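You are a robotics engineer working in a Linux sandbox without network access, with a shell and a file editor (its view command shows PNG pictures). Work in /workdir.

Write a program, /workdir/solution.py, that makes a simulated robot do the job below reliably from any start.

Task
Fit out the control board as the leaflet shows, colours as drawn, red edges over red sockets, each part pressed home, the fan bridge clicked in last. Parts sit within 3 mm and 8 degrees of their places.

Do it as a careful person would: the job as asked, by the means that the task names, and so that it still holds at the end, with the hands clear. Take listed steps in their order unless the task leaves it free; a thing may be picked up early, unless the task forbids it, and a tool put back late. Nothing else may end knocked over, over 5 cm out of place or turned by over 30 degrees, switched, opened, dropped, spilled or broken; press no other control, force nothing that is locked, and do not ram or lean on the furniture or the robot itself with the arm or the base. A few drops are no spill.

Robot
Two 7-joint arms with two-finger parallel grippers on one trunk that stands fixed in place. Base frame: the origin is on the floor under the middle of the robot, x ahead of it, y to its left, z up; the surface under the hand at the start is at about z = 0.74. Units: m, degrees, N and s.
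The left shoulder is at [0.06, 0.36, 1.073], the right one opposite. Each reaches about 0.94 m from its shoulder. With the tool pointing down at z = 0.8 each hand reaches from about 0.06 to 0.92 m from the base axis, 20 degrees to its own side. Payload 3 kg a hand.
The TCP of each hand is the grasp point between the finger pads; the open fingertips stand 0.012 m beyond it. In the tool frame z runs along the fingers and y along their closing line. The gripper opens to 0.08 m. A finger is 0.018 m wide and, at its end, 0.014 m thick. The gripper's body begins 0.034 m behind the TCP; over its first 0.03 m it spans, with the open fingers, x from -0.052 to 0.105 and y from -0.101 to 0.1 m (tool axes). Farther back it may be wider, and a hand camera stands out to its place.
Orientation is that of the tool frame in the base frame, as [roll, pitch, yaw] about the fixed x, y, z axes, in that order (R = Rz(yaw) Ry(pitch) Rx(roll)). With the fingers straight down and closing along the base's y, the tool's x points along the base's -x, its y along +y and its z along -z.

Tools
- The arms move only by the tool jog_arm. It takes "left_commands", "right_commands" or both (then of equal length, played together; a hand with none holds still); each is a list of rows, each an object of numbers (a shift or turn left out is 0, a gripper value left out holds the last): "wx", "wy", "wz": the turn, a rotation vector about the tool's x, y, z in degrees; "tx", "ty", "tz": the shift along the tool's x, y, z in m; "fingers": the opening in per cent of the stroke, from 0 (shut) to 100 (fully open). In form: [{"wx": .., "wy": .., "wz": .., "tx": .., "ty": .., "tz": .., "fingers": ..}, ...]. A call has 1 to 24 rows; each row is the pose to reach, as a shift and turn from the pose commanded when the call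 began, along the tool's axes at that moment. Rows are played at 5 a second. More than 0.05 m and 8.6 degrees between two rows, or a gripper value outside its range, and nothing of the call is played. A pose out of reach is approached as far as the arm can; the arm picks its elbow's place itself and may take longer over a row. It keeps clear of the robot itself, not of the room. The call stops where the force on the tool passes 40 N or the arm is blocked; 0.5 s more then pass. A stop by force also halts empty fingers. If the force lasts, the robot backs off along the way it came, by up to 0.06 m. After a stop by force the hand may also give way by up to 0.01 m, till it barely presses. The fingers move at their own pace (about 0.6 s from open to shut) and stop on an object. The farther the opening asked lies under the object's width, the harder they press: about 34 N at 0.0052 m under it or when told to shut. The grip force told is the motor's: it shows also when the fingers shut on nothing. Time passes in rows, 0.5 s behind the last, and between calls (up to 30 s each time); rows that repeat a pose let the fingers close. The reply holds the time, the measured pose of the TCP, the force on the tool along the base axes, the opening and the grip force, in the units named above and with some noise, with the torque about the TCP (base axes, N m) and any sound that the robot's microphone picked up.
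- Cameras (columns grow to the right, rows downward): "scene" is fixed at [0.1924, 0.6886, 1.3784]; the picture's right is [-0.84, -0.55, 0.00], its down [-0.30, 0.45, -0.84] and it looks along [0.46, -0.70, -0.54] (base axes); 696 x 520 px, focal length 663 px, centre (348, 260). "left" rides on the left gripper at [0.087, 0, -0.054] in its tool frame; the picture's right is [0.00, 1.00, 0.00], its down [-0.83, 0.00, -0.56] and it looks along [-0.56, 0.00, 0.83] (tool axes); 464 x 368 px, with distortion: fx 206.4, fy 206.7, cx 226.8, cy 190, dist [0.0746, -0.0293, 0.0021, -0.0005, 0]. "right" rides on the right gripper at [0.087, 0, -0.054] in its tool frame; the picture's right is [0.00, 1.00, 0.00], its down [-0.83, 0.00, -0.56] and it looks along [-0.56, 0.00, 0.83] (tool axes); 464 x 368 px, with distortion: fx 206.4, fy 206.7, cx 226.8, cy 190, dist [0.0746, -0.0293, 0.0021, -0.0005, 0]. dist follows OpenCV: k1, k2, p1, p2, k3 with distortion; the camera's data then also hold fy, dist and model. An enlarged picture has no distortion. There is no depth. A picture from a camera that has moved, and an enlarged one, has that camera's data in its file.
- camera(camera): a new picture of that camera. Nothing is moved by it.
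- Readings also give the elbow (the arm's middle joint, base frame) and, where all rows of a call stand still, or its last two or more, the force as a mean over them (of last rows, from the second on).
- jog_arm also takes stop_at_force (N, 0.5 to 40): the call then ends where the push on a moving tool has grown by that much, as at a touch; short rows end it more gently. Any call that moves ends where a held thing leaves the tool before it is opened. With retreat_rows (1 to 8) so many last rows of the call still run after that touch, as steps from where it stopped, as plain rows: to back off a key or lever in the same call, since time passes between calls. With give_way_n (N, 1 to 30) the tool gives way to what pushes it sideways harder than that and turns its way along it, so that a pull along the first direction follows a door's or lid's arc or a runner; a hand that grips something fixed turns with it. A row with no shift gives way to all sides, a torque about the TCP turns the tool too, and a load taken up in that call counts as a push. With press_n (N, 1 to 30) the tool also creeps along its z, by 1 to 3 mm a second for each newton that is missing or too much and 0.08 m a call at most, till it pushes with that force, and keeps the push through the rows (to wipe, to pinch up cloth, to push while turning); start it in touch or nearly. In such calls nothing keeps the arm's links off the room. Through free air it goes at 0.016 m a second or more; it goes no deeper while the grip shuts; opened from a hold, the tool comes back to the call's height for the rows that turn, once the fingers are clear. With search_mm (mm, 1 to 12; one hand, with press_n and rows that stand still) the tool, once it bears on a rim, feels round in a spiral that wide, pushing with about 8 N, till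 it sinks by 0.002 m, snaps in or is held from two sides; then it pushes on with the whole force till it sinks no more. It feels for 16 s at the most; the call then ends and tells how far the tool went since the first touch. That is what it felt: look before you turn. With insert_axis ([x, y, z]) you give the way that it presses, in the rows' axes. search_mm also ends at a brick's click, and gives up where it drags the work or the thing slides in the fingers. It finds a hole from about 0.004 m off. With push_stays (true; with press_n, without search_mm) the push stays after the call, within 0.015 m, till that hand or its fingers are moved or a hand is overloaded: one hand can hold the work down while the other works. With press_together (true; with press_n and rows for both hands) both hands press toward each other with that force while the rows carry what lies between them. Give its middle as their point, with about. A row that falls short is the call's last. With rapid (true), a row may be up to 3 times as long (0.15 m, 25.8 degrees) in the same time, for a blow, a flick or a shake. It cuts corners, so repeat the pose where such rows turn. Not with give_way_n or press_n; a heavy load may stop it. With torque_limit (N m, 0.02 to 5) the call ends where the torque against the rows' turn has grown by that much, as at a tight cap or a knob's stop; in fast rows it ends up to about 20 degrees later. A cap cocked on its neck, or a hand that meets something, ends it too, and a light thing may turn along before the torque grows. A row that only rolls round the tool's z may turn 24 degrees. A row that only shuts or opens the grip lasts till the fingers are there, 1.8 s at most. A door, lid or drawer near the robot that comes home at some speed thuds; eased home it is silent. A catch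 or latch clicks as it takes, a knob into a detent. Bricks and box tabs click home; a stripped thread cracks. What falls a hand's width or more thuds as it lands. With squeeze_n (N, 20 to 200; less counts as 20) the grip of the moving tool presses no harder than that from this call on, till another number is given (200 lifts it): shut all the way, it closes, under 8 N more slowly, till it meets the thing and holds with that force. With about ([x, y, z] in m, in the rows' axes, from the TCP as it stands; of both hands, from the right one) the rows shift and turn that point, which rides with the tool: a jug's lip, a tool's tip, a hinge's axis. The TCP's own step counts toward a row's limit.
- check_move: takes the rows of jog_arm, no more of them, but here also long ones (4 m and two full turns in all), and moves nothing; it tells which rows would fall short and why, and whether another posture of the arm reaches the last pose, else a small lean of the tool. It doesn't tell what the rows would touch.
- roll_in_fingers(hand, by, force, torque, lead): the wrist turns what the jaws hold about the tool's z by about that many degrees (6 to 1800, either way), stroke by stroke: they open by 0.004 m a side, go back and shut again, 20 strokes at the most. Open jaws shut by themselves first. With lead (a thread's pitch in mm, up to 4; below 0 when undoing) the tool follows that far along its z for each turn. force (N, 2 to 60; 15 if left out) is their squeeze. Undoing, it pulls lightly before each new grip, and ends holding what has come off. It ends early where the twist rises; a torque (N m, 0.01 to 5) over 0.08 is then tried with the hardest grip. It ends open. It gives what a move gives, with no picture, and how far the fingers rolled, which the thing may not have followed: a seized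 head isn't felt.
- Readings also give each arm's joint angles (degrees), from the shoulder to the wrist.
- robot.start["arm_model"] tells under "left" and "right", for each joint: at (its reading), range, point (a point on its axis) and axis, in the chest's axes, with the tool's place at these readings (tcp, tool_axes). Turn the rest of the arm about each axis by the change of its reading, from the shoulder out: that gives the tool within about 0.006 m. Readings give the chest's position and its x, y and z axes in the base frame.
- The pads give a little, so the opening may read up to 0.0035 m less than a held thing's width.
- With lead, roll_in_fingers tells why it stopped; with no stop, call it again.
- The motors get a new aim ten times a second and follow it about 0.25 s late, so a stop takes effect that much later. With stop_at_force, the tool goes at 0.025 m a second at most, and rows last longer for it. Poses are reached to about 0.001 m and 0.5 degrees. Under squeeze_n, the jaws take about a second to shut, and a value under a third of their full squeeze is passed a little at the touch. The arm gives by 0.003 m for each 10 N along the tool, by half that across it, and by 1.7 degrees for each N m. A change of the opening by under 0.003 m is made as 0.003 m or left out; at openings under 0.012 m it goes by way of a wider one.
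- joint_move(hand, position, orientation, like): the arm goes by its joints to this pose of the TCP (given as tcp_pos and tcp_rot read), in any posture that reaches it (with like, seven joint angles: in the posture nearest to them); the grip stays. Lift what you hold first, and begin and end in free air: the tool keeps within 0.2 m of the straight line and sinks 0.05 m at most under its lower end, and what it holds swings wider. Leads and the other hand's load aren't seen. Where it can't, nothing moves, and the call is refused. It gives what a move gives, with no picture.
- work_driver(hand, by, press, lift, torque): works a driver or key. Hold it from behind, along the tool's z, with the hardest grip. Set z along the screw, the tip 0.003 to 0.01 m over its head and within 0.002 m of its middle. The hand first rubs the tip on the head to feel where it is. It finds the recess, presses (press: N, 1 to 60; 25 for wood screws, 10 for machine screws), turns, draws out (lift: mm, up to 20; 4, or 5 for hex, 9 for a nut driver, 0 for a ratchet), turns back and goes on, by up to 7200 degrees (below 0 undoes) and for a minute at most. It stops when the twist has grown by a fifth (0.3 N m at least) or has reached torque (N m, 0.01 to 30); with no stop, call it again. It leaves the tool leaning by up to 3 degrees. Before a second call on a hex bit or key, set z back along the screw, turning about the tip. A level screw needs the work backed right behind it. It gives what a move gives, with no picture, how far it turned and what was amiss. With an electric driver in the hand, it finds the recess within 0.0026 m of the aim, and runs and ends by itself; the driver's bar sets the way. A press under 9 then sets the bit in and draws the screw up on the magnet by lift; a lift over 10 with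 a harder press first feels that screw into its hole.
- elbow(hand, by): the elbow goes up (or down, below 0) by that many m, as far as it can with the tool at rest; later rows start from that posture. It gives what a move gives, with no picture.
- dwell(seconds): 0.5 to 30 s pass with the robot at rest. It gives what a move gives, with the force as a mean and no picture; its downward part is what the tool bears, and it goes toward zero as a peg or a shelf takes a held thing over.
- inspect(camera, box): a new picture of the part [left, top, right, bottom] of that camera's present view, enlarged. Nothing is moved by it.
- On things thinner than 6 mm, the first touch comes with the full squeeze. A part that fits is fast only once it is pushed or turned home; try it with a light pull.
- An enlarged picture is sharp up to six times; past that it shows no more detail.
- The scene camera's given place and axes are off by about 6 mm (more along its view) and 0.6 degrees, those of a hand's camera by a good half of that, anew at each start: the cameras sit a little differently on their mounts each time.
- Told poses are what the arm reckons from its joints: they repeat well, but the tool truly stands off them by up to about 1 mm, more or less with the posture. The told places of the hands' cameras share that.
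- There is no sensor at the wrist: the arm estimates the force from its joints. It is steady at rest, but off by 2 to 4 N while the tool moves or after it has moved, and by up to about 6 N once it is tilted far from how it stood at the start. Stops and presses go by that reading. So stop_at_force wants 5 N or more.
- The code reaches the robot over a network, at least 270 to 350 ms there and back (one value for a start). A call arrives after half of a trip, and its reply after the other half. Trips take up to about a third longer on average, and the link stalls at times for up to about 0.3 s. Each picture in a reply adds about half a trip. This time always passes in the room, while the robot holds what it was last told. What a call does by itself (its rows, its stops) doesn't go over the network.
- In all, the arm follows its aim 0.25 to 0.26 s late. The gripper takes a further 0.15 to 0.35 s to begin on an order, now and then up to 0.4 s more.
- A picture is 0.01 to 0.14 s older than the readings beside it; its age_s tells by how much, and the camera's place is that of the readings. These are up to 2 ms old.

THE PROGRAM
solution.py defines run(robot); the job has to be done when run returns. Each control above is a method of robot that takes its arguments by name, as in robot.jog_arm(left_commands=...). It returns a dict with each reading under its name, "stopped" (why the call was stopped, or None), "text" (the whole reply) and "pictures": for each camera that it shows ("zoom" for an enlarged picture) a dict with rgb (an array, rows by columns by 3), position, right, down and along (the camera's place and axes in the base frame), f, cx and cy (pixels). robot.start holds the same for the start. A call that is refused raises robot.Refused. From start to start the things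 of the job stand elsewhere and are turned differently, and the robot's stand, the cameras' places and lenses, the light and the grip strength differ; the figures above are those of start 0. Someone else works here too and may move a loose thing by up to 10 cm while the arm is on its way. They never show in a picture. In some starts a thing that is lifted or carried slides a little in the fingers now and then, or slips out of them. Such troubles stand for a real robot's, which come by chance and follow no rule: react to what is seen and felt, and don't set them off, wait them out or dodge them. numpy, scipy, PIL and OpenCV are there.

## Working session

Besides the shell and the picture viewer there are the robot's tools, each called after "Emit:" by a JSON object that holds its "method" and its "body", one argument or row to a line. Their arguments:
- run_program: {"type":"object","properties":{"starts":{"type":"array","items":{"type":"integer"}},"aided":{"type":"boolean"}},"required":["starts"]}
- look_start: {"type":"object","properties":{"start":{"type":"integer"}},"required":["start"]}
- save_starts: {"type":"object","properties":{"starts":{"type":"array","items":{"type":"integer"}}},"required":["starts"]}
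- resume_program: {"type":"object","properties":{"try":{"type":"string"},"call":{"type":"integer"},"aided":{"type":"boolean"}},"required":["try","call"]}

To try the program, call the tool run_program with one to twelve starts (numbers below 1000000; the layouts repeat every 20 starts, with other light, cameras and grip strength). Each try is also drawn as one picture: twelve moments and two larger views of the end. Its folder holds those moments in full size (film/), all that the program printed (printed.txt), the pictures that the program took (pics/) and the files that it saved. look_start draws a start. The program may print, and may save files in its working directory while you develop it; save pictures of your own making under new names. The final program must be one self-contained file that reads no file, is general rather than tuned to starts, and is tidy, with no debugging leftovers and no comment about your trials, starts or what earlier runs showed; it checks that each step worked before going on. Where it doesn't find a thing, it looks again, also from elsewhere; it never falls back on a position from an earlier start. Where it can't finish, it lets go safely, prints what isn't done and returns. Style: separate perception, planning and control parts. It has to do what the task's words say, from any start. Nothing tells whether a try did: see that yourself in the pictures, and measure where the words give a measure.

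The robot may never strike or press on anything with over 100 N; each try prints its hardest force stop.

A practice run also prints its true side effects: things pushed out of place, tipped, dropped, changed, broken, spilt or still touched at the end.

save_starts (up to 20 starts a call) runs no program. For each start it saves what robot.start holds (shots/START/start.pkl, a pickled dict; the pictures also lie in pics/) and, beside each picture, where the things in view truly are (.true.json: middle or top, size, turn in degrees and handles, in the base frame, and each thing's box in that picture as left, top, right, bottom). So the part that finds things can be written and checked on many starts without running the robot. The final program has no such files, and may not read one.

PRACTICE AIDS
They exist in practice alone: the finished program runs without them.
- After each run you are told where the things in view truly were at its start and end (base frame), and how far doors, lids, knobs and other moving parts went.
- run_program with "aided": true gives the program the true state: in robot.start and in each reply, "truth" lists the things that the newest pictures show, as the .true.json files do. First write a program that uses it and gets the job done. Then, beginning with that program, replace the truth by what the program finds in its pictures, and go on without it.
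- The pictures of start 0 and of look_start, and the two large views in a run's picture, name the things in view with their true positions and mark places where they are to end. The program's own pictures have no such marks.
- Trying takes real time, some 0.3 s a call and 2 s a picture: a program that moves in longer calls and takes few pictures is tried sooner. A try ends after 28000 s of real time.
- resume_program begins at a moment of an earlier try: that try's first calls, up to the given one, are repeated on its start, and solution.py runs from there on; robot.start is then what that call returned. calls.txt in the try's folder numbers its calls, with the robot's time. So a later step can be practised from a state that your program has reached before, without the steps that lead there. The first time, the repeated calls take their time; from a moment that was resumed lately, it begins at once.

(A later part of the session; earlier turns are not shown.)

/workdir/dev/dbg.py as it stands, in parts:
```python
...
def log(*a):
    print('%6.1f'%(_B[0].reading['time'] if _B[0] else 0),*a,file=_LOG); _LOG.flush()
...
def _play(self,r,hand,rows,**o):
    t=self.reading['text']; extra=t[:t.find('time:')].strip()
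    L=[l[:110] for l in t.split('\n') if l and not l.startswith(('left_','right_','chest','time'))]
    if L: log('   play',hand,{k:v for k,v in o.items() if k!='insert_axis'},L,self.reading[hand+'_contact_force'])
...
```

```bash
cd /workdir; grep -v identify runs/015_start0/log.txt | cut -c1-230 | sed -n '5,200p'
```

```text
  49.5    play right {} ["right joints allow a turn about the tool's z of: [130.0, -260.0]"] [-0.9, -1.1, 1.9]
  51.8    play right {} ["right joints allow a turn about the tool's z of: [130.0, -260.0]"] [-0.6, -1.3, 2.2]
  54.9    play right {} ["right joints allow a turn about the tool's z of: [130.0, -260.0]"] [-0.7, -1.4, 2.1]
  54.9 calib right [2.3 2.3 0.3] [-0.2 -0.1  0.2]
  58.5   board o001_board [-2.4  7.4  0.2] [ 0.   0.  -0.1] s0.81
  58.5 sockets [0, 1, 3, 2, 4, 5, 6, 7, 9, 8, 10, 11] [684.05 -50.97 740.  ]
  58.5 SURVEY 0
 194.1 surveyed; missing ['blue stepper driver'] holders 2 leaflet [-37. 109.   0.]
 194.1 PICK blue stepper driver left w23.0 lean1 own105 m0.16 at [5.3 0.  3.8] close [ 0. -1.  0.]
 204.3    play left {} ["left joints allow a turn about the tool's z of: [140.0, -280.0]"] [0.9, -0.3, 0.0]
 204.3   confirm blue stepper driver OK o015_conf s0.96 c0.85 [-0.5 -0.1  0.9] [-0.3 -0.5  0.2]
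 206.1    play left {} ["left joints allow a turn about the tool's z of: [140.0, -280.0]"] [0.7, -0.7, 1.7]
 207.8    play left {'stop_at_force': 9} ["left joints allow a turn about the tool's z of: [140.0, -280.0]"] [0.1, -0.7, 2.1]
 209.4    play left {} ["left joints allow a turn about the tool's z of: [140.0, -280.0]"] [0.4, -0.6, 1.8]
 209.4    shut left 0.0224
 209.4   closed left 0.0224 34.0 [0.4, -0.6, 1.8]
 210.9    play left {} ["left joints allow a turn about the tool's z of: [140.0, -280.0]"] [0.3, -1.4, -0.6]
 212.3    play left {} ["left joints allow a turn about the tool's z of: [130.0, -280.0]"] [0.5, -0.9, 1.2]
 212.3   confirm blue stepper driver OK o016_conf s0.89 c0.79 [-0.1  0.4 -0. ] [ 0.2  0.6 -0. ]
 212.3 PASS left top w12.8 tip6.4 close[1. 0. 0.] m1.00 z0.88
 217.8    play right {} ["right joints allow a turn about the tool's z of: [180.0, -250.0]"] [0.1, 0.1, 0.3]
 222.7    play right {} ["right joints allow a turn about the tool's z of: [110.0, -260.0]"] [0.4, -3.2, -2.0]
 222.7   confirm blue stepper driver OK o017_conf s0.47 c0.80 [-2.   1.4 -0.6] [-0.4  1.4 -0.1]
 225.5    play right {} ["right joints allow a turn about the tool's z of: [110.0, -260.0]"] [0.6, -1.7, -4.0]
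 228.0    play right {'stop_at_force': 9} ["right joints allow a turn about the tool's z of: [110.0, -260.0]"] [1.8, -3.2, -1.1]
 229.7    play right {} ["right joints allow a turn about the tool's z of: [110.0, -260.0]"] [1.4, -1.1, 0.2]
 229.7    shut right 0.0112
 229.7   closed right 0.0112 33.7 [1.4, -1.1, 0.2]
 231.1    play left {} ["left joints allow a turn about the tool's z of: [160.0, -220.0]"] [1.4, 0.9, 0.1]
 232.9    play left {} ["left joints allow a turn about the tool's z of: [160.0, -220.0]"] [1.8, 0.7, -1.0]
 236.3   confirm blue stepper driver OK o018_conf s0.70 c0.75 [-0.4 -0.   0.2] [ 0.8 -0.5 -0.1]
 236.3 SEAT right 0
 236.3    REFUSED it found no way there; nothing moved
 236.3    swing right False 158 [  23.   52.    7.   71.   -6.   58. -149.] None
 236.3    REFUSED it found no way there; nothing moved
 236.3    swing right False 156 [  23.   37.    9.   81.   -5.   62. -148.] None
 240.2    REFUSED it found no way there; nothing moved
 240.2    swing right False 160 [  23.   52.    7.   71.   -6.   58. -149.] None
 240.2 PRINT trouble: no free way for the right hand
 240.2 SEAT right 0
 240.2    REFUSED it found no way there; nothing moved
 240.2    swing right False 160 [  23.   52.    7.   71.   -6.   58. -149.] None
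 240.2    REFUSED it found no way there; nothing moved
 240.2    swing right False 158 [  23.   37.    9.   81.   -5.   62. -148.] None
 242.8    REFUSED it found no way there; nothing moved
 242.8    swing right False 161 [  23.   52.    7.   71.   -6.   58. -149.] None
 242.8 PRINT trouble: no free way for the right hand
 242.8 SEAT right 0
 242.8    REFUSED it found no way there; nothing moved
 242.8    swing right False 161 [  23.   52.    7.   71.   -6.   58. -149.] None
 252.8    play right {} ["right joints allow a turn about the tool's z of: [290.0, -70.0]"] [-1.4, -0.7, -0.9]
 252.8   confirm blue stepper driver OK o019_conf s0.65 c0.83 [-0.  -0.2  0. ] [-0.4  0.3  0.1]
 252.8   board o020_board [-0.1 -0.2 -0.5] [ 0.1  0.1 -0. ] s0.70
 255.9    play right {} ["right joints allow a turn about the tool's z of: [290.0, -70.0]"] [-0.2, 1.0, -1.9]
 255.9    above [ 0.2 -0.3  9.7] [-0.   0.2 -0.2] [-0.2, 1.0, -1.9] 0.0112
 262.8    play right {'press_n': 30, 'search_mm': 3} ["right joints allow a turn about the tool's z of: [290.0, -70.0]", 'the right tool went since the first touch: [-0.0009, -0.0001, -0.0053]', 'heard: snap', 'stopped in row 8 (r
 262.8    search [ 0.4  0.1 -0. ] [ 0.8 -0.1  0.1] [-1.4, -1.5, 2.5] 0.0112
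 264.2    play right {} ["right joints allow a turn about the tool's z of: [290.0, -70.0]"] [-2.4, 0.1, 0.4]
 266.0    play right {} ["right joints allow a turn about the tool's z of: [290.0, -70.0]"] [-0.6, -1.3, 0.1]
 266.0   confirm blue stepper driver OK o021_conf s0.63 c0.84 [-0.2  0.3  0.3] [-0.5  0.6 -0. ]
 266.0 PICK blue stepper driver right w25.2 lean22 own112 m-3.01 at [13.7  2.1  1.9] close [-0.16  0.87  0.47]
 272.8    play right {} ["right joints allow a turn about the tool's z of: [230.0, -180.0]"] [-1.0, -2.0, 1.7]
 272.8   confirm blue stepper driver OK o022_conf s0.95 c0.87 [-0.9  1.   0.4] [-0.2  0.2  0.4]
 274.4    play right {} ["right joints allow a turn about the tool's z of: [230.0, -180.0]"] [-2.8, -2.1, -0.2]
 276.2    play right {'stop_at_force': 9} ["right joints allow a turn about the tool's z of: [230.0, -180.0]"] [-2.9, -0.7, 1.0]
 277.8    play right {} ["right joints allow a turn about the tool's z of: [230.0, -180.0]"] [-2.9, -1.9, 1.2]
 277.8    shut right 0.0224
 277.8   closed right 0.0224 33.8 [-2.9, -1.9, 1.2]
 279.3    play right {} ["right joints allow a turn about the tool's z of: [230.0, -180.0]"] [-1.4, -2.1, -0.3]
 280.9    play right {} ["right joints allow a turn about the tool's z of: [230.0, -180.0]"] [-1.4, -1.0, 0.7]
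 280.9   confirm blue stepper driver OK o023_conf s0.82 c0.88 [ 0.8  1.3 -1.2] [ 5.9 -3.5 -0.3]
 280.9 PUT right
 286.6    play right {} ["right joints allow a turn about the tool's z of: [100.0, -280.0]"] [-1.9, -1.1, -0.9]
 288.9    play right {'stop_at_force': 6} ["right joints allow a turn about the tool's z of: [100.0, -280.0]"] [-1.4, -0.4, 0.7]
 290.6    play right {} ["right joints allow a turn about the tool's z of: [100.0, -280.0]"] [-1.5, -0.2, 0.5]
 292.4    play right {} ["right joints allow a turn about the tool's z of: [100.0, -280.0]"] [0.4, -2.7, 1.0]
 300.8    play left {} ["left joints allow a turn about the tool's z of: [240.0, -160.0]"] [0.0, 0.1, 0.0]
 304.1 PICK blue stepper driver left w23.0 lean16 own90 m0.03 at [ 6.5  0.  -2.8] close [ 0. -1.  0.]
 313.5    play left {} ["left joints allow a turn about the tool's z of: [90.0, -340.0]"] [1.4, 0.6, -0.1]
 313.5   confirm blue stepper driver OK o025_conf s0.95 c0.83 [-0.7 -0.1  0.2] [ 0.  -0.9 -0. ]
 315.2    play left {} ["left joints allow a turn about the tool's z of: [100.0, -340.0]"] [2.1, -0.5, 1.8]
 317.0    play left {'stop_at_force': 9} ["left joints allow a turn about the tool's z of: [100.0, -350.0]"] [1.1, -0.7, 0.4]
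 318.6    play left {} ["left joints allow a turn about the tool's z of: [100.0, -350.0]"] [1.2, -0.9, 0.5]
 318.6    shut left 0.0224
 318.6   closed left 0.0224 34.3 [1.2, -0.9, 0.5]
 320.1    play left {} ["left joints allow a turn about the tool's z of: [100.0, -340.0]"] [1.5, -1.0, -1.2]
 321.5    play left {} ["left joints allow a turn about the tool's z of: [90.0, -340.0]"] [2.2, 0.1, 0.1]
 321.5   confirm blue stepper driver OK o026_conf s0.97 c0.90 [ 0.7  0.3 -0.2] [-0.3  0.4 -0. ]
 321.5 PASS left top w12.8 tip9.4 close[ 0. -1.  0.] m0.88 z0.87
 327.0    play right {} ["right joints allow a turn about the tool's z of: [180.0, -250.0]"] [0.5, -1.0, -1.0]
 332.0    play right {} ["right joints allow a turn about the tool's z of: [30.0, -330.0]"] [1.7, -1.0, -2.7]
 332.0   confirm blue stepper driver OK o027_conf s0.66 c0.87 [-1.8  2.7  0.3] [-0.1  0.3  0. ]
 334.1    play right {} ["right joints allow a turn about the tool's z of: [30.0, -330.0]"] [0.4, -2.2, -2.4]
 335.9    play right {'stop_at_force': 9} ["right joints allow a turn about the tool's z of: [30.0, -330.0]"] [2.4, -1.1, -3.3]
 337.5    play right {} ["right joints allow a turn about the tool's z of: [30.0, -330.0]"] [1.9, -1.8, -3.9]
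 337.5    shut right 0.012
 337.5   closed right 0.012 34.7 [1.9, -1.8, -3.9]
 339.2    play left {} ["left joints allow a turn about the tool's z of: [180.0, -200.0]"] [0.0, 0.7, 1.1]
 341.0    play left {} ["left joints allow a turn about the tool's z of: [180.0, -200.0]"] [1.8, 0.7, 0.0]
 344.3   confirm blue stepper driver OK o028_conf s0.50 c0.87 [-1.5 -0.1 -1.6] [-0.2 -2.4  0.1]
 344.3 SEAT right 1
 344.3    REFUSED it found no way there; nothing moved
 344.3    swing right False 147 [ 20.  47.   7.  80.  -4.  52. -63.] None
 344.3    REFUSED it found no way there; nothing moved
 344.3    swing right False 146 [ 20.  32.   8.  90.  -3.  57. -62.] None
 348.2    REFUSED it found no way there; nothing moved
 348.2    swing right False 148 [ 20.  47.   7.  80.  -4.  52. -63.] None
 348.2 PRINT trouble: no free way for the right hand
 348.2 SEAT right 1
 348.2    REFUSED it found no way there; nothing moved
 348.2    swing right False 148 [ 20.  47.   7.  80.  -4.  52. -63.] None
 348.2    REFUSED it found no way there; nothing moved
 348.2    swing right False 147 [ 20.  32.   8.  90.  -3.  57. -62.] None
 350.8    REFUSED it found no way there; nothing moved
 350.8    swing right False 148 [ 20.  47.   7.  80.  -4.  52. -63.] None
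 350.8 PRINT trouble: no free way for the right hand
 350.8 SEAT right 1
 350.8    REFUSED it found no way there; nothing moved
 350.8    swing right False 148 [ 20.  47.   7.  80.  -4.  52. -63.] None
 360.7    play right {} ["right joints allow a turn about the tool's z of: [200.0, -160.0]"] [-1.3, -2.8, -0.4]
 360.7   confirm blue stepper driver OK o029_conf s0.68 c0.90 [ 0.2 -0.1  0.2] [ 0.1  0.  -0. ]
 360.7   board o030_board [-0.3  0.7 -0.1] [ 0.  -0.  -0.1] s0.79
 364.0    play right {} ["right joints allow a turn about the tool's z of: [200.0, -160.0]"] [-1.9, -2.0, -1.5]
 364.0    above [-0.3 -0.3 10.2] [0.  0.1 0.1] [-1.9, -2.0, -1.5] 0.012
 372.0    play right {'press_n': 30, 'search_mm': 3} ["right joints allow a turn about the tool's z of: [200.0, -160.0]", 'the right tool went since the first touch: [-0.0006, 0.0012, -0.0066]', 'heard: snap', 'stopped in row 8 (r
 372.0    search [-1.5  0.1 -3.3] [ 0.3 -0.1 -0.3] [-1.7, -0.4, 3.6] 0.012
 373.5    play right {} ["right joints allow a turn about the tool's z of: [200.0, -160.0]"] [-0.8, -0.6, -0.4]
 375.4    play right {} ["right joints allow a turn about the tool's z of: [200.0, -160.0]"] [-0.4, -1.4, -1.2]
 375.4   confirm blue stepper driver OK o031_conf s0.68 c0.93 [0.2 0.1 0.8] [ 0.1  1.  -0.2]
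 375.4 SURVEY 0
 385.3    play left {} ["left joints allow a turn about the tool's z of: [240.0, -110.0]"] [-0.5, 0.0, 0.7]
 397.0    play right {} ["right joints allow a turn about the tool's z of: [80.0, -240.0]"] [-1.8, 0.4, -1.4]
 413.5 surveyed; missing ['blue stepper driver'] holders 2 leaflet [-37. 109.   0.]
 413.5 PRINT trouble: no blue stepper driver was within reach
 413.5 SURVEY 1
 450.8 surveyed; missing [] holders 2 leaflet [-38. 110.   0.]
 450.8 PRINT trouble: no blue stepper driver was within reach
 450.8 PICK blue stepper driver right w22.9 lean22 own50 m-2.16 at [11.8 -4.  12.5] close [-0.1  -0.94 -0.33]
 460.0    play right {} ["right joints allow a turn about the tool's z of: [220.0, -170.0]"] [-0.1, -2.8, -0.6]
 460.0   confirm blue stepper driver OK o034_conf s0.87 c0.93 [-0.   0.8  0.4] [-0.4  0.6  0.8]
 462.2    play right {} ["right joints allow a turn about the tool's z of: [220.0, -170.0]"] [0.4, 0.1, -0.9]
 464.1    play right {'stop_at_force': 9} ["right joints allow a turn about the tool's z of: [220.0, -170.0]"] [-1.3, -0.2, 2.0]
 465.8    play right {} ["right joints allow a turn about the tool's z of: [220.0, -170.0]"] [-2.6, 1.1, 1.4]
 465.8    shut right 0.0216
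 465.8   closed right 0.0216 34.5 [-2.6, 1.1, 1.4]
 467.2    play right {} ["right joints allow a turn about the tool's z of: [220.0, -170.0]"] [-2.5, -0.3, 0.3]
 468.7    play right {} ["right joints allow a turn about the tool's z of: [220.0, -170.0]"] [0.6, -1.7, 0.9]
 468.7   confirm blue stepper driver OK o035_conf s0.90 c0.94 [ 1.2  0.4 -0.3] [-1.6  1.  -5.4]
 468.7 PUT right
 477.2    play right {} ["right joints allow a turn about the tool's z of: [90.0, -260.0]"] [-2.1, -1.9, -0.1]
 479.5    play right {'stop_at_force': 6} ["right joints allow a turn about the tool's z of: [90.0, -260.0]"] [0.6, -0.9, 1.7]
 481.1    play right {} ["right joints allow a turn about the tool's z of: [90.0, -260.0]"] [0.5, 0.2, 0.0]
 483.1    play right {} ["right joints allow a turn about the tool's z of: [90.0, -250.0]"] [-0.2, -2.8, -2.5]
 494.3 PICK blue stepper driver left w23.0 lean2 own105 m0.18 at [5.3 0.  3.8] close [ 0. -1.  0.]
 500.2    play left {} ["left joints allow a turn about the tool's z of: [260.0, -150.0]"] [0.7, -1.1, -1.0]
 500.2   confirm blue stepper driver OK o037_conf s0.95 c0.86 [-0.6  0.2  0.6] [-0.  -0.1  0.1]
 501.9    play left {} ["left joints allow a turn about the tool's z of: [260.0, -150.0]"] [0.1, -1.3, -0.3]
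 503.6    play left {'stop_at_force': 9} ["left joints allow a turn about the tool's z of: [260.0, -150.0]"] [0.9, -0.6, -0.1]
 505.3    play left {} ["left joints allow a turn about the tool's z of: [260.0, -150.0]"] [1.1, -0.5, 0.5]
 505.3    shut left 0.0224
 505.3   closed left 0.0224 34.4 [1.1, -0.5, 0.5]
 506.7    play left {} ["left joints allow a turn about the tool's z of: [260.0, -150.0]"] [1.1, -0.7, -0.7]
 508.1    play left {} ["left joints allow a turn about the tool's z of: [260.0, -150.0]"] [0.9, -1.2, -1.3]
 508.1   confirm blue stepper driver OK o038_conf s0.88 c0.79 [ 0.2  0.1 -0.1] [ 0.1  0.5 -0.2]
 508.1 PASS left top w12.8 tip6.4 close[-1.  0.  0.] m1.00 z0.88
 514.9    play right {} ["right joints allow a turn about the tool's z of: [180.0, -250.0]"] [-1.4, -2.2, 0.7]
 521.0    play right {} ["right joints allow a turn about the tool's z of: [290.0, -40.0]"] [1.1, -2.0, -4.5]
 521.0   confirm blue stepper driver OK o039_conf s0.52 c0.82 [-2.2 -0.8  0.3] [-0.1  0.  -1. ]
 523.1    play right {} ["right joints allow a turn about the tool's z of: [290.0, -40.0]"] [0.2, -1.2, -3.9]
 524.8    play right {'stop_at_force': 9} ["right joints allow a turn about the tool's z of: [290.0, -40.0]"] [2.1, -3.1, -2.4]
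 527.2    play right {} ["right joints allow a turn about the tool's z of: [290.0, -40.0]"] [1.9, -2.3, -2.2]
 527.2    shut right 0.0112
 527.2   closed right 0.0112 34.2 [1.9, -2.3, -2.2]
 528.7    play left {} ["left joints allow a turn about the tool's z of: [160.0, -220.0]"] [1.6, 0.0, -0.8]
 530.5    play left {} ["left joints allow a turn about the tool's z of: [160.0, -220.0]"] [0.7, 1.0, -1.3]
 533.9   confirm blue stepper driver OK o040_conf s0.60 c0.76 [-0.1  0.9 -0.3] [-1.   0.5  0.1]
 533.9 SEAT right 3
 543.0    play right {} ["right joints allow a turn about the tool's z of: [120.0, -260.0]"] [0.7, 0.3, 0.1]
 543.0   confirm blue stepper driver OK o041_conf s0.56 c0.79 [-0.  -0.2  0.3] [ 0.8 -0.  -0.4]
 543.0   board o042_board [-0.   0.6  0.4] [-0. -0. -0.] s0.81
 546.1    play right {} ["right joints allow a turn about the tool's z of: [120.0, -260.0]"] [-1.2, -0.4, 0.6]
 546.1    above [-0.5  0.2  9.9] [-0.3  0.   0. ] [-1.2, -0.4, 0.6] 0.0112
 554.3    play right {'press_n': 30, 'search_mm': 3} ["right joints allow a turn about the tool's z of: [120.0, -260.0]", 'the right tool went since the first touch: [-0.0005, -0.0001, -0.0051]', 'heard: snap', 'stopped in row 8 (
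 554.3    search [ 0.3  0.7 -0.5] [ 0.3  0.  -0.1] [-2.1, -0.5, 3.0] 0.0112
 556.0    play right {} ["right joints allow a turn about the tool's z of: [120.0, -260.0]"] [-1.2, -1.5, 1.9]
 557.8    play right {} ["right joints allow a turn about the tool's z of: [120.0, -260.0]"] [-1.6, -0.9, -1.1]
 557.8   confirm blue stepper driver OK o043_conf s0.65 c0.83 [-0.  -0.3 -0. ] [ 0.8 -0.2  0.4]
 557.8 PICK gold stepper driver left w23.0 lean1 own105 m-0.03 at [ 6.2  0.  -4.7] close [0. 1. 0.]
 568.1    play left {} ["left joints allow a turn about the tool's z of: [190.0, -170.0]"] [0.6, -1.2, -0.9]
 568.1   confirm gold stepper driver OK o044_conf s0.87 c0.92 [-0.2 -0.4  0. ] [ 0.2 -1.6 -0.4]
 569.8    play left {} ["left joints allow a turn about the tool's z of: [190.0, -170.0]"] [0.3, -0.9, 0.1]
 571.5    play left {'stop_at_force': 9} ["left joints allow a turn about the tool's z of: [190.0, -170.0]"] [0.4, 0.2, 0.2]
 573.1    play left {} ["left joints allow a turn about the tool's z of: [190.0, -170.0]"] [0.1, 0.3, 0.8]
 573.1    shut left 0.0224
 573.1   closed left 0.0224 34.1 [0.1, 0.3, 0.8]
 574.6    play left {} ["left joints allow a turn about the tool's z of: [190.0, -170.0]"] [1.1, 0.1, -0.8]
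```

View /workdir/runs/015_start0/film.png

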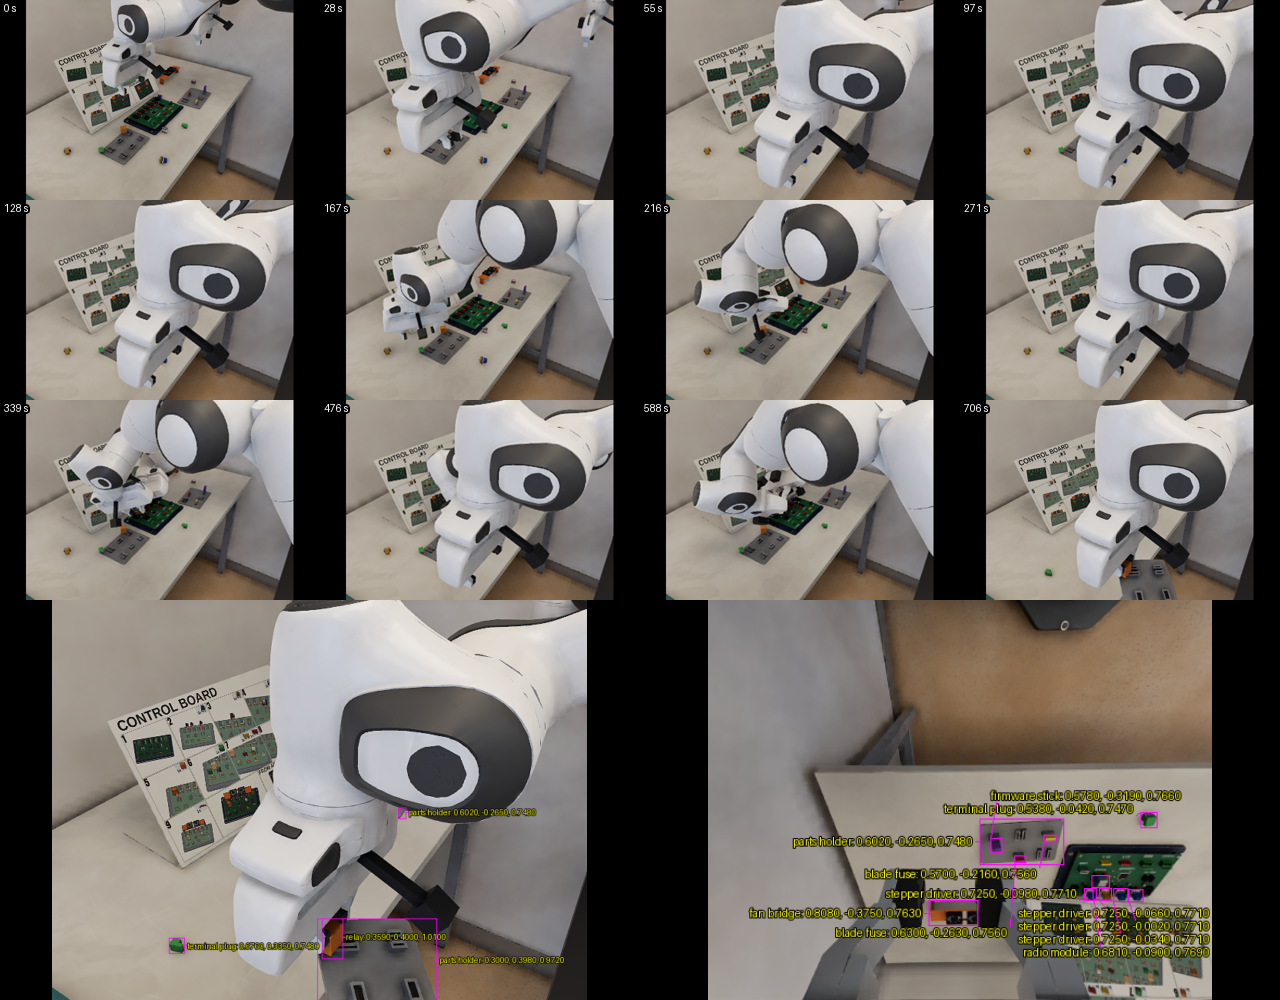

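```bash
cd /workdir; python - <<'E'
def sub(f,a,b,n=1):
    s=open(f).read(); assert a in s,(f,a); open(f,'w').write(s.replace(a,b,n))
sub('dev/dbg.py',"if l and not l.startswith(('left_','right_','chest','time'))]","if l and not l.startswith(('left_','right_','chest','time')) and 'joints allow' not in l]")
sub('dev/dbg.py',"L=[l[:110] for","L=[l.replace('it sank and bears again, or is held from two sides','sank').replace('; the commanded pose is now the measured one','').replace('tool went since the first touch','went')[:150] for")
E
cat > dev/lg.sh <<'E'
#!/bin/bash
# lg.sh RUN from to : compact log
awk -v a=${2:-0} -v b=${3:-1e9} '($1+0>=a && $1+0<=b) || $1+0==0' /workdir/runs/$1/log.txt | sed -E "s/\"(left|right) joints allow[^\"]*\",? ?//; s/it sank and bears again.*one/sank/; s/blue stepper driver/blue/; s/gold stepper driver/gold/; s/tool went since the first touch/went/" | grep -v "} \[\] " | grep -v "shut " | cut -c1-${4:-200}
E
chmod +x dev/lg.sh; dev/lg.sh 015_start0 600; echo; dev/lg.sh 015_start4 470
```

```text
 608.1   confirm gold OK o048_conf s0.90 c0.92 [-0.9  0.1  0.7] [ 0.2 -0.2 -0.1]
 608.1   board o049_board [-0.   0.5 -0.2] [0.1 0.1 0.1] s0.83
 610.5    above [-0.7 -0.2  9.9] [0.1 0.1 0.1] [-1.3, 0.4, 1.4] 0.012
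 620.9    play right {'press_n': 25, 'search_mm': 3} ['the right went: [-0.0004, -0.0005, -0.0066]', 'heard: snap', 'stopped in row 8 (right hand): it sank and bears again, or is held from two sides; 
 620.9    search [-0.6  0.4 -0.9] [ 0.9  1.5 -0.3] [-0.7, 0.3, 1.3] 0.012
 624.4   confirm gold OK o050_conf s0.65 c0.66 [-0.6 -0.3  1.5] [-0.   0.4 -0.3]
 624.4 PICK radio module right w18.1 lean0 own0 m1.08 at [ 2.   0.  18.1] close [ 0. -1.  0.]
 633.5   confirm radio module OK o051_conf s0.93 c0.69 [ 0.1 -0.   0.5] [ 0.1  0.1 -0. ]
 638.8   closed right 0.0171 34.1 [-1.3, -1.3, -0.1]
 641.7   confirm radio module OK o052_conf s0.97 c0.87 [ 0.1 -0.1 -0.1] [ 0.2  0.1 -0.1]
 641.7 SEAT right 4
 647.1   confirm radio module OK o053_conf s0.95 c0.89 [ 0.1 -0.   0. ] [-0.2 -0.2  0.3]
 647.1   board o054_board [-0.   0.5  0.4] [0. 0. 0.] s0.72
 649.5    above [ 0.7 -0.3 10.3] [-0.1  0.3 -0.2] [-0.6, -0.9, -0.9] 0.0171
 656.8    play right {'press_n': 25, 'search_mm': 3} ['the right went: [-0.0003, 0.0002, -0.0055]', 'heard: snap', 'stopped in row 8 (right hand): it sank and bears again, or is held from two sides; t
 656.8    search [ 0.2  0.3 -0.3] [0.4 0.2 0.1] [-2.5, -0.3, 2.6] 0.0171
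 660.8   confirm radio module OK o055_conf s0.66 c0.81 [0.4 0.3 0.6] [-0.1 -0.1  0.1]
 660.8 PICK relay left w22.1 lean1 own0 m1.24 at [ 0.  0. 26.] close [-1.  0.  0.]
 670.8   confirm relay OK o056_conf s0.89 c0.97 [0.1 0.5 0.3] [-0.2  0.2 -0.1]
 675.8   closed left 0.021 34.4 [0.3, -0.6, 0.2]
 678.6   confirm relay OK o057_conf s0.81 c0.98 [ 0.1 -1.7 -1.5] [ 0.5 -0.6 -0. ]
 678.6 SEAT left 5
 683.4   confirm relay OK o058_conf s0.85 c0.97 [-0.  -0.4  0. ] [-1.1  0.1 -0.2]
 683.4   board o059_board False s0.20
 683.4 PRINT trouble: the board does not show clearly
 683.4 SEAT left 5
 687.6   confirm relay OK o060_conf s0.86 c0.96 [-0.  -0.2  0. ] [-0.4  0.   0.1]
 687.6   board o061_board False s0.21
 687.6 PRINT trouble: the board does not show clearly
 687.6 SEAT left 5
 692.0   confirm relay OK o062_conf s0.86 c0.97 [-0.  -0.2  0. ] [-0.6  0.   0. ]
 692.0   board o063_board False s0.25
 692.0 PRINT trouble: the board does not show clearly
 692.0 SEAT left 5
 696.5   confirm relay OK o064_conf s0.85 c0.96 [-0.  -0.2  0. ] [-0.6  0.1  0.1]
 696.5   board o065_board False s0.22
 696.5 PRINT trouble: the board does not show clearly
 696.5 SEAT left 5
 700.9   confirm relay OK o066_conf s0.84 c0.96 [-0.  -0.2  0.1] [-0.6  0.1  0.1]
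 700.9   board o067_board False s0.24
 700.9 PRINT trouble: the board does not show clearly
 706.1 END real 366

 473.1    play right {'press_n': 25, 'search_mm': 3} ['the right went: [-0.0001, 0.0006, -0.005]', 'heard: snap', 'stopped in row 8 (right hand): it sank and bears again, or is held from two sides; th
 473.1    search [-1.  -0.1 -1.1] [-0.1 -0.6  0.1] [-2.4, 1.1, 0.9] 0.0122
 476.6   confirm gold OK o044_conf s0.70 c0.79 [ 0.4 -0.3  1.4] [0.1 5.  0.2]
 476.6 PICK radio module left w18.1 lean0 own0 m1.00 at [ 2.   0.  18.1] close [0. 1. 0.]
 487.4   confirm radio module OK o045_conf s0.86 c0.68 [-1.3  0.9  0.3] [0.2 0.  0.4]
 492.9   closed left 0.0173 29.7 [0.2, 0.1, 0.3]
 495.7   confirm radio module OK o046_conf s0.90 c0.81 [ 0.4 -0.4  0.5] [0.3 0.1 0.6]
 495.7 SEAT left 4
 502.2   confirm radio module OK o047_conf s0.71 c0.81 [-1.  -0.2  0.7] [-0.4  0.5 -0.9]
 502.2   board o048_board [0.5 0.3 0.8] [0.  0.1 0.2] s0.66
 505.5    above [-0.1 -0.1 10.3] [-0.1  0.1  0.1] [-0.1, 0.0, 0.8] 0.0173
 514.8    play left {'press_n': 25, 'search_mm': 3} ['the left went: [-0.0008, 0.0002, -0.0054]', 'heard: snap', 'stopped in row 8 (left hand): it sank and bears again, or is held from two sides; the 
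 514.8    search [-0.6  0.1 -0.6] [ 1.2 -0.1  0.2] [0.7, 0.0, 1.1] 0.0173
 518.4   confirm radio module OK o049_conf s0.63 c0.87 [-0.9  0.2  0.5] [0.  0.2 0.4]
 518.4 PICK relay left w22.1 lean0 own90 m0.69 at [ 0. -8.  4.] close [-1.  0.  0.]
 525.1   confirm relay OK o050_conf s0.92 c0.96 [-0.3  0.   0.9] [-0.4 -0.5  0.1]
 530.0   closed left 0.0213 29.0 [-0.2, 0.4, -2.0]
 532.9   confirm relay OK o051_conf s0.82 c0.93 [ 0.4 -0.3 -0.2] [-0.2  0.3 -0.6]
 532.9 PASS left top w22.1 tip16.8 close[1. 0. 0.] m0.86 z0.87
 545.1   confirm relay OK o052_conf s0.96 c0.97 [ 0.2  0.6 -1.2] [-0.1 -0.3  0.1]
 550.1   closed right 0.0213 29.3 [-3.0, 1.0, -1.4]
 556.9   confirm relay OK o053_conf s0.87 c0.86 [-0.3  0.2 -0.2] [ 0.7 -0.1  0.7]
 556.9 SEAT right 5
 562.8   confirm relay OK o054_conf s0.88 c0.94 [-0.1  0.2  0.1] [-0.5 -0.  -0.6]
 562.8   board o055_board [-0.7 -0.3  0.1] [0.  0.1 0.1] s0.88
 565.5    above [ 0.5 -0.4 11.8] [-0.3  0.  -0.1] [-3.1, 0.6, 0.1] 0.0213
 577.4    play right {'press_n': 25, 'search_mm': 3} ['the right went: [-0.0013, -0.0005, -0.0071]', 'heard: snap', 'stopped in row 8 (right hand): it sank and bears again, or is held from two sides; 
 577.4    search [-0.   0.5  0.3] [-0.4 -1.3  0.1] [-2.8, -0.5, -0.1] 0.0213
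 580.9   confirm relay OK o056_conf s0.84 c0.98 [-0.4  0.6  1.3] [ 0.1 -0.4 -0.3]
 580.9 PICK terminal plug left w15.6 lean0 own90 m-0.09 at [ 0.   4.6 -3. ] close [1. 0. 0.]
 591.0   confirm terminal plug OK o057_conf s0.92 c0.97 [ 1.1 -0.4  0.8] [ 0.2  0.4 -0. ]
 596.1   closed left 0.0148 29.2 [1.2, -0.7, 0.6]
 599.0   confirm terminal plug OK o058_conf s0.88 c0.91 [-0.3  0.4  0.1] [ 0.  -0.4 -0.2]
 599.0 PASS left top w14.3 tip8.8 close[ 0. -1.  0.] m0.60 z0.87
 611.5   confirm terminal plug OK o059_conf s0.82 c0.78 [-0.8 -0.2 -1.5] [-0.2  0.3 -0.2]
 616.9   closed right 0.0131 29.0 [-0.8, 2.1, -0.9]
 623.6   confirm terminal plug OK o060_conf s0.83 c0.64 [-0.3 -0.1 -0.2] [ 0.   0.1 -0.5]
 623.6 SEAT right 6
 632.1   confirm terminal plug OK o061_conf s0.85 c0.72 [ 1.4 -0.1 -1.8] [-0.3 -1.4 -0.1]
 632.1   board o062_board [-0.4 -0.8 -0.1] [-0.1 -0.   0. ] s0.66
 634.9    above [-0.2 -0.4 12.7] [-0.1 -0.2 -0.1] [-3.3, 0.8, 1.7] 0.0131
 644.1    play right {'press_n': 25, 'search_mm': 3} ['the right went: [-0.0006, -0.0008, -0.0073]', 'heard: snap', 'stopped in row 8 (right hand): it sank and bears again, or is held from two sides; 
 644.1    search [-0.  -0.1 -1. ] [1.7 0.9 0.2] [-4.8, -0.5, 1.3] 0.0131
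 647.3   confirm terminal plug OK o063_conf s0.77 c0.88 [0.2 0.1 0.8] [2.3 0.6 0.3]
 647.3 PICK terminal plug left w15.6 lean0 own90 m-0.37 at [ 0.  12.1 -3. ] close [-1.  0.  0.]
 655.5   confirm terminal plug OK o064_conf s0.94 c0.90 [-0.3 -0.1 -0.1] [ 0.1 -0.2  0.3]
 660.5   closed left 0.0144 29.3 [1.5, 0.3, -1.5]
 663.4   confirm terminal plug OK o065_conf s0.82 c0.92 [0.5 0.9 0.7] [-0.4  0.2 -0.4]
 663.4 PASS left top w15.6 tip8.8 close[-1.  0.  0.] m0.58 z0.87
 674.6   confirm terminal plug OK o066_conf s0.92 c0.80 [-2.4 -1.1 -0.8] [ 0.8 -0.   0. ]
 679.6   closed right 0.0144 28.9 [-3.3, 1.9, 0.5]
 686.1   confirm terminal plug OK o067_conf s0.81 c0.72 [ 0.1 -0.6 -0.5] [-0.4  0.   0.2]
 686.1 SEAT right 7
 692.0   confirm terminal plug OK o068_conf s0.78 c0.76 [-0.  0. -0.] [ 0.3  0.  -0.2]
 692.0   board o069_board [-0.2  1.8 -0.5] [-0.   0.  -0.7] s0.65
 694.8    above [ 0.3 -0.3 11.8] [-0.2  0.   0. ] [-4.9, 0.9, 0.9] 0.0144
 698.7    play right {'press_n': 25, 'search_mm': 3} ['the right went: [-0.0016, -0.0003, -0.0083]', 'heard: snap', 'stopped in row 8 (right hand): it sank and bears again, or is held from two sides; 
 698.7    search [ 0.8 -1.7  0.4] [ 0.2 -0.2  0.4] [-1.9, -0.1, 0.8] 0.0144
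 702.1   confirm terminal plug OK o070_conf s0.61 c0.85 [-0.1 -0.2 -1.2] [0.1 2.3 1.7]
 702.1 PICK yellow fuse left w5.2 lean15 own15 m0.78 at [ 2.8  0.  17.5] close [ 0. -1.  0.]
 711.6   confirm yellow fuse OK o071_conf s0.88 c0.88 [ 0.1  0.1 -0.2] [ 0.5 -0.7  0.5]
 716.8   closed left 0.0036 29.5 [-0.2, -0.1, -1.1]
 719.7   confirm yellow fuse OK o072_conf s0.67 c0.63 [-0.1  0.7 -0.3] [-0.3 -0.6  0.4]
 719.7 SEAT left 9
 724.4   confirm yellow fuse OK o073_conf s0.65 c0.67 [-0.2 -0.1 -0.1] [-0.2 -0.   0.4]
 724.4   board o074_board [ 0.8 -0.4 -0.6] [-0.   0.1  0.7] s0.72
 727.5    above [ 0.3 -0.2 10.4] [-0.2 -0.  -0.3] [1.0, 1.7, -2.7] 0.0036
 733.9    play left {'press_n': 25, 'search_mm': 3} ['the left went: [0.0001, 0.0019, -0.0052]', 'heard: snap', 'stopped in row 8 (left hand): it sank and bears again, or is held from two sides; the c
 733.9    search [ 1.6 -0.7  0.6] [-0.4  1.1 -0.2] [0.4, 1.9, -2.2] 0.0036
 737.1   confirm yellow fuse OK o075_conf s0.74 c0.94 [0.1 0.4 0. ] [ 4.   2.7 -0.5]
 737.1 PICK red fuse right w5.2 lean0 own0 m1.13 at [-0.   0.  16.3] close [ 0. -1.  0.]
 746.5   confirm red fuse OK o076_conf s0.94 c0.73 [-0.6 -0.3 -0.2] [-0.3  0.8  0.2]
 751.4   closed right 0.0038 28.8 [-3.3, 0.3, 0.8]
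 754.4   confirm red fuse FAIL o077_conf s0.28 c0.51 [0. 0. 0.] [-0.  0.  0.]
 754.4 PRINT trouble: the red fuse does not show between the fingers
 754.4 SEAT right 8
 759.1   confirm red fuse FAIL o078_conf s0.37 c0.51 [0. 0. 0.] [-0.  0. -0.]
 759.1 PRINT trouble: the red fuse does not show between the fingers
 759.1 SEAT right 8
 763.2   confirm red fuse FAIL o079_conf s0.38 c0.52 [0. 0. 0.] [-0.  0. -0.]
 763.2 PRINT trouble: the red fuse does not show between the fingers
 763.2 SEAT right 8
 767.2   confirm red fuse FAIL o080_conf s0.36 c0.52 [0. 0. 0.] [-0.  0.  0.]
 767.2 PRINT trouble: the red fuse does not show between the fingers
 767.2 SEAT right 8
 771.3   confirm red fuse FAIL o081_conf s0.40 c0.52 [0. 0. 0.] [0. 0. 0.]
 771.3 PRINT trouble: the red fuse does not show between the fingers
 775.5 END real 407
```

```bash
cd /workdir; dev/lg.sh 015_start5 600; echo; dev/lg.sh 015_start8 170 430 | grep -v identify; python dev/tile.py v/a.png 3 0.75 runs/015_start4/o072*.jpg runs/015_start4/o076*.jpg runs/015_start4/o077*.jpg runs/015_start4/o079*.jpg runs/015_start4/o044*.jpg runs/015_start4/o070*.jpg; cat dev/tile.py
```

```text
 602.7   closed left 0.0146 38.0 [-1.2, -1.5, -1.1]
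 605.6   confirm terminal plug FAIL o061_conf s0.68 c0.54 [0. 0. 0.] [ 0.  0. -0.]
 605.6 PASS left top w14.3 tip11.8 close[ 0. -1.  0.] m0.32 z0.87
 616.6   confirm terminal plug FAIL o062_conf s0.17 c0.42 [0. 0. 0.] [ 0. -0.  0.]
 618.6   confirm terminal plug OK o063_conf s0.45 c0.73 [ 0.  -0.2 -0.4] [0.4 0.3 0.2]
 618.6 PRINT trouble: the terminal plug did not sit in the left hand as expected
 618.6 PASS left top w14.3 tip11.8 close[ 0. -1.  0.] m0.32 z0.87
 631.2   confirm terminal plug FAIL o064_conf s0.22 c0.62 [0. 0. 0.] [-0.  0.  0.]
 633.2   confirm terminal plug FAIL o065_conf s0.36 c0.92 [0. 0. 0.] [ 0. -0.  0.]
 633.2 PRINT trouble: the terminal plug did not sit in the left hand as expected
 633.2 PASS left top w14.3 tip11.8 close[ 0. -1.  0.] m0.32 z0.87
 648.5   confirm terminal plug FAIL o066_conf s0.19 c0.45 [0. 0. 0.] [ 0. -0.  0.]
 650.7   confirm terminal plug OK o067_conf s0.79 c0.92 [ 1.  -0.2  0.3] [-0.2 -1.5 -0.9]
 650.7 PRINT trouble: the terminal plug did not sit in the left hand as expected
 650.7 PASS left top w14.3 tip11.8 close[ 0. -1.  0.] m0.32 z0.87
 664.3   confirm terminal plug FAIL o068_conf s0.24 c0.46 [0. 0. 0.] [ 0. -0.  0.]
 666.4   confirm terminal plug OK o069_conf s0.72 c0.93 [-0.1 -0.1  0.1] [ 0.  -1.  -0.6]
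 666.4 PRINT trouble: the terminal plug did not sit in the left hand as expected
 666.4 PASS left top w14.3 tip11.8 close[ 0. -1.  0.] m0.32 z0.87
 680.3   confirm terminal plug FAIL o070_conf s0.22 c0.43 [0. 0. 0.] [0. 0. 0.]
 682.3   confirm terminal plug OK o071_conf s0.76 c0.93 [-0.   0.  -0.1] [-0.1 -0.2  0.1]
 682.3 PRINT trouble: the terminal plug did not sit in the left hand as expected
 692.4 END real 362

 196.1 surveyed; missing [] holders 2 leaflet [ 22. 125.   0.]
 196.1 PICK blue right w23.0 lean1 own105 m0.16 at [5.3 0.  3.8] close [ 0. -1.  0.]
 210.9    play right {} ['head pan, tilt: [-6.2, 51.3]'] [0.1, -0.4, 0.1]
 210.9   confirm blue FAIL o015_conf s0.00 c0.14 [0. 0. 0.] [-0. -0. -0.]
 213.0    play right {} ['head pan, tilt: [-6.2, 51.3]'] [1.0, -0.2, -1.0]
 213.0 PRINT trouble: the blue is no longer where it was
 213.0 PICK blue left w23.0 lean2 own105 m0.16 at [5.3 0.  3.8] close [ 0. -1.  0.]
 225.5    play left {} ['head pan, tilt: [-6.2, 51.3]'] [-0.1, -0.9, 1.3]
 225.5   confirm blue OK o016_conf s0.95 c0.90 [-0.7 -0.2  0.4] [-0.1 -0.  -0. ]
 227.2    play left {} ['head pan, tilt: [-6.2, 51.3]'] [0.2, -0.3, 3.1]
 229.0    play left {'stop_at_force': 9} ['head pan, tilt: [-6.2, 51.3]'] [0.2, 0.4, 1.9]
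 230.7    play left {} ['head pan, tilt: [-6.2, 51.3]'] [0.3, 0.8, 2.1]
 230.7   closed left 0.0223 32.1 [0.3, 0.8, 2.1]
 232.2    play left {} ['head pan, tilt: [-6.2, 51.3]'] [0.7, -0.2, -0.3]
 233.6    play left {} ['head pan, tilt: [-6.2, 51.3]'] [0.7, -0.3, 0.4]
 233.6   confirm blue OK o017_conf s0.95 c0.79 [ 0.3 -0.1 -0.4] [0.3 0.3 0.2]
 233.6 PASS left top w12.8 tip6.4 close[1. 0. 0.] m1.00 z0.88
 233.6    REFUSED it found no way there; nothing moved
 233.6    swing left False 169 [   1.   18.    5.  128.   71.   85. -118.] None
 236.7    REFUSED it found no way there; nothing moved
 236.7    swing left False 170 [   0.   34.    6.  117.   70.   82. -122.] None
 242.5    swing left False 64 [   0.   34.    6.  117.   70.   82. -122.] stopped (left hand): the held thing left the tool; the commanded pose is now the measured one
 242.5 PRINT trouble: the blue slipped out of the fingers
 242.5 PICK blue left w23.0 lean1 own105 m0.14 at [6.8 0.  3.4] close [ 0. -1.  0.]
 248.9    play left {} ['head pan, tilt: [-6.2, 51.3]'] [-0.5, -0.3, 1.4]
 248.9   confirm blue OK o018_conf s0.95 c0.88 [-0.3  0.2  0.6] [-0.1 -0.5 -0.4]
 250.7    play left {} ['head pan, tilt: [-6.2, 51.3]'] [0.3, 0.0, 2.1]
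 252.5    play left {'stop_at_force': 9} ['head pan, tilt: [-6.2, 51.3]'] [0.3, -0.4, 3.4]
 254.2    play left {} ['head pan, tilt: [-6.2, 51.3]'] [0.4, -0.4, 3.6]
 254.2   closed left 0.0223 32.1 [0.4, -0.4, 3.6]
 255.7    play left {} ['head pan, tilt: [-6.2, 51.3]'] [0.3, 0.5, -0.7]
 257.0    play left {} ['head pan, tilt: [-6.2, 51.3]', 'stopped in row 3 (left hand): the held thing left the tool; the commanded pose is now the measured one'] [-0.3, -0.3, -1.1]
 257.0    jog short left [-1.2  0.3  1. ] [ 0.   0.1 -0. ]
 257.0 PRINT trouble: the blue slipped out of the fingers
 257.0 SURVEY 3
 265.6    play left {} ['head pan, tilt: [-6.2, 51.3]'] [-0.9, 0.4, -0.2]
 275.8    play right {} ['head pan, tilt: [-6.2, 51.3]'] [1.1, -1.2, -0.5]
 314.3 surveyed; missing ['blue'] holders 2 leaflet [ 20. 123.   0.]
 314.3 PRINT trouble: no blue was within reach
 314.3 PICK blue left w23.0 lean2 own105 m0.15 at [-6.2  0.  -4.7] close [0. 1. 0.]
 324.8    play left {} ['head pan, tilt: [-6.2, 51.3]'] [0.4, -0.1, 0.3]
 324.8   confirm blue OK o021_conf s0.94 c0.86 [-0.1 -0.  -0.2] [ 0.1 -0.1 -0. ]
 326.6    play left {} ['head pan, tilt: [-6.2, 51.3]'] [0.1, -0.3, 1.8]
 328.3    play left {'stop_at_force': 9} ['head pan, tilt: [-6.2, 51.3]'] [-0.1, -0.7, 2.2]
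 330.0    play left {} ['head pan, tilt: [-6.2, 51.3]'] [-0.6, -0.1, 1.9]
 330.0   closed left 0.0223 32.0 [-0.6, -0.1, 1.9]
 331.4    play left {} ['head pan, tilt: [-6.2, 51.3]'] [0.2, -0.1, 0.2]
 332.9    play left {} ['head pan, tilt: [-6.2, 51.3]'] [2.0, -0.3, 0.2]
 332.9   confirm blue OK o022_conf s0.81 c0.80 [0.2 0.2 0.7] [-0.1  0.1  0.1]
 332.9 PASS left top w12.8 tip6.4 close[1. 0. 0.] m1.00 z0.87
 332.9    REFUSED it found no way there; nothing moved
 332.9    swing left False 130 [  -0.   18.    5.  128.   71.   86. -118.] None
 343.2    play right {} ['head pan, tilt: [-6.2, 51.3]'] [0.0, -1.5, 0.1]
 349.1    play right {} ['head pan, tilt: [-6.2, 51.3]'] [2.2, -2.7, 0.5]
 349.1   confirm blue OK o023_conf s0.56 c0.76 [-1.1 -1.  -0.4] [-0.3 -0.2 -0.1]
 351.3    play right {} ['head pan, tilt: [-6.2, 51.3]'] [2.5, -2.0, 1.1]
 353.0    play right {'stop_at_force': 9} ['head pan, tilt: [-6.2, 51.3]'] [3.3, -1.5, 2.0]
 354.7    play right {} ['head pan, tilt: [-6.2, 51.3]'] [2.8, -1.9, 1.5]
 354.7   closed right 0.0111 31.9 [2.8, -1.9, 1.5]
 356.3    play left {} ['head pan, tilt: [-6.2, 51.3]'] [-1.8, -0.7, 0.0]
 358.2    play left {} ['head pan, tilt: [-6.2, 51.3]'] [-0.8, -2.9, 0.3]
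 362.0   confirm blue OK o024_conf s0.71 c0.78 [ 0.3 -1.1 -0.9] [0.3 0.5 0.7]
 362.0 SEAT right 0
 367.5    play right {} ['head pan, tilt: [-6.2, 51.3]'] [0.6, 0.5, 1.9]
 367.5   confirm blue OK o025_conf s0.67 c0.82 [-0.1  0.4  0.2] [ 0.5  0.2 -0.5]
 367.5   board o026_board [-0.4 -0.7 -0.6] [0.1 0.1 0. ] s0.68
 371.1    play right {} ['head pan, tilt: [-6.2, 51.3]'] [0.7, -0.8, 0.8]
 371.1    above [0.7 0.4 9.9] [-0.1 -0.  -0. ] [0.7, -0.8, 0.8] 0.0111
 377.6    play right {'press_n': 30, 'search_mm': 3} ['the right went: [-0.0007, -0.0002, -0.0053]', 'head pan, tilt: [-6.2, 51.3]', 'heard: snap', 'stopped in row 8 (right hand): it sank and bears ag
 377.6    search [0.4 0.2 0.5] [ 0.3  0.2 -0. ] [-0.7, -0.1, 2.2] 0.0111
 379.3    play right {} ['head pan, tilt: [-6.2, 51.3]'] [1.2, 0.8, 0.2]
 381.2    play right {} ['head pan, tilt: [-6.2, 51.3]'] [0.6, -0.4, 1.1]
 381.2   confirm blue OK o027_conf s0.63 c0.83 [-0.1  0.5  0.3] [-0.5  0.1 -0.5]
 381.2 PICK blue right w23.0 lean1 own105 m-0.06 at [ 9.1  0.  -5.4] close [0. 1. 0.]
 390.4    play right {} ['head pan, tilt: [-6.2, 51.3]'] [0.6, 0.8, 1.9]
 390.4   confirm blue OK o028_conf s0.88 c0.91 [-0.3 -0.2  0.5] [-0.1 -0.9 -0.1]
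 392.2    play right {} ['head pan, tilt: [-6.2, 51.3]'] [0.0, 0.4, 0.0]
 394.0    play right {'stop_at_force': 9} ['head pan, tilt: [-6.2, 51.3]'] [0.6, 0.6, 0.2]
 395.8    play right {} ['head pan, tilt: [-6.2, 51.3]'] [0.3, 1.0, 0.3]
 395.8   closed right 0.0221 31.9 [0.3, 1.0, 0.3]
 397.3    play right {} ['head pan, tilt: [-6.2, 51.3]'] [0.5, -1.4, 0.4]
 398.8    play right {} ['head pan, tilt: [-6.2, 51.3]'] [0.4, 0.6, 0.5]
 398.8   confirm blue OK o029_conf s0.85 c0.92 [ 0.1 -0.9  0.4] [0.  0.1 0.2]
 398.8 PASS right top w12.8 tip9.4 close[0. 1. 0.] m0.88 z0.87
 407.1    play left {} ['head pan, tilt: [-6.2, 51.3]'] [0.4, -0.4, 0.5]
 411.6    play left {} ['head pan, tilt: [-6.2, 51.3]'] [-1.7, -1.5, 1.0]
 411.6   confirm blue OK o030_conf s0.93 c0.96 [-0.8 -1.6 -1.9] [-0.3  1.6 -0.2]
 413.4    play left {} ['head pan, tilt: [-6.2, 51.3]'] [0.7, -0.5, 0.6]
 415.1    play left {'stop_at_force': 9} ['head pan, tilt: [-6.2, 51.3]'] [0.2, 0.7, 0.8]
 416.8    play left {} ['head pan, tilt: [-6.2, 51.3]'] [0.4, 0.5, 0.8]
 416.8   closed left 0.0122 32.3 [0.4, 0.5, 0.8]
 418.6    play right {} ['head pan, tilt: [-6.2, 51.3]'] [2.6, -1.5, 0.9]
 420.4    play right {} ['head pan, tilt: [-6.2, 51.3]'] [2.3, -2.0, 0.8]
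 423.7   confirm blue OK o031_conf s0.95 c0.94 [ 0.2  0.2 -0.1] [0.1 1.3 0. ]
 423.7 SEAT left 1
 428.7    play left {} ['head pan, tilt: [-6.2, 51.3]'] [-0.6, 0.9, 1.5]
 428.7   confirm blue OK o032_conf s0.88 c0.95 [-0.8 -0.   0.4] [-0.   1.3 -0.2]
 428.7   board o033_board [ 0.8 -0.1  0.2] [0.  0.1 0. ] s0.80
import sys,cv2,numpy as np
# tile.py out cols scale [rot] files...
out,cols,sc=sys.argv[1],int(sys.argv[2]),float(sys.argv[3]); fs=sys.argv[4:]
rot=False
if fs[0]=='rot': rot=True; fs=fs[1:]
ims=[cv2.imread(f) for f in fs]
if rot: ims=[i[::-1,::-1] for i in ims]
ims=[cv2.resize(i,None,fx=sc,fy=sc,interpolation=cv2.INTER_CUBIC if sc>=1 else cv2.INTER_AREA) for i in ims]
h=max(i.shape[0] for i in ims); w=max(i.shape[1] for i in ims)
W=np.zeros((h*((len(ims)+cols-1)//cols),w*cols,3),np.uint8)
for k,i in enumerate(ims):
    i=i.copy(); cv2.putText(i,fs[k].split('/')[-1][:-4],(3,12),0,0.4,(255,255,0),1)
    W[k//cols*h:k//cols*h+i.shape[0],k%cols*w:k%cols*w+i.shape[1]]=i
cv2.imwrite(out,W)
```

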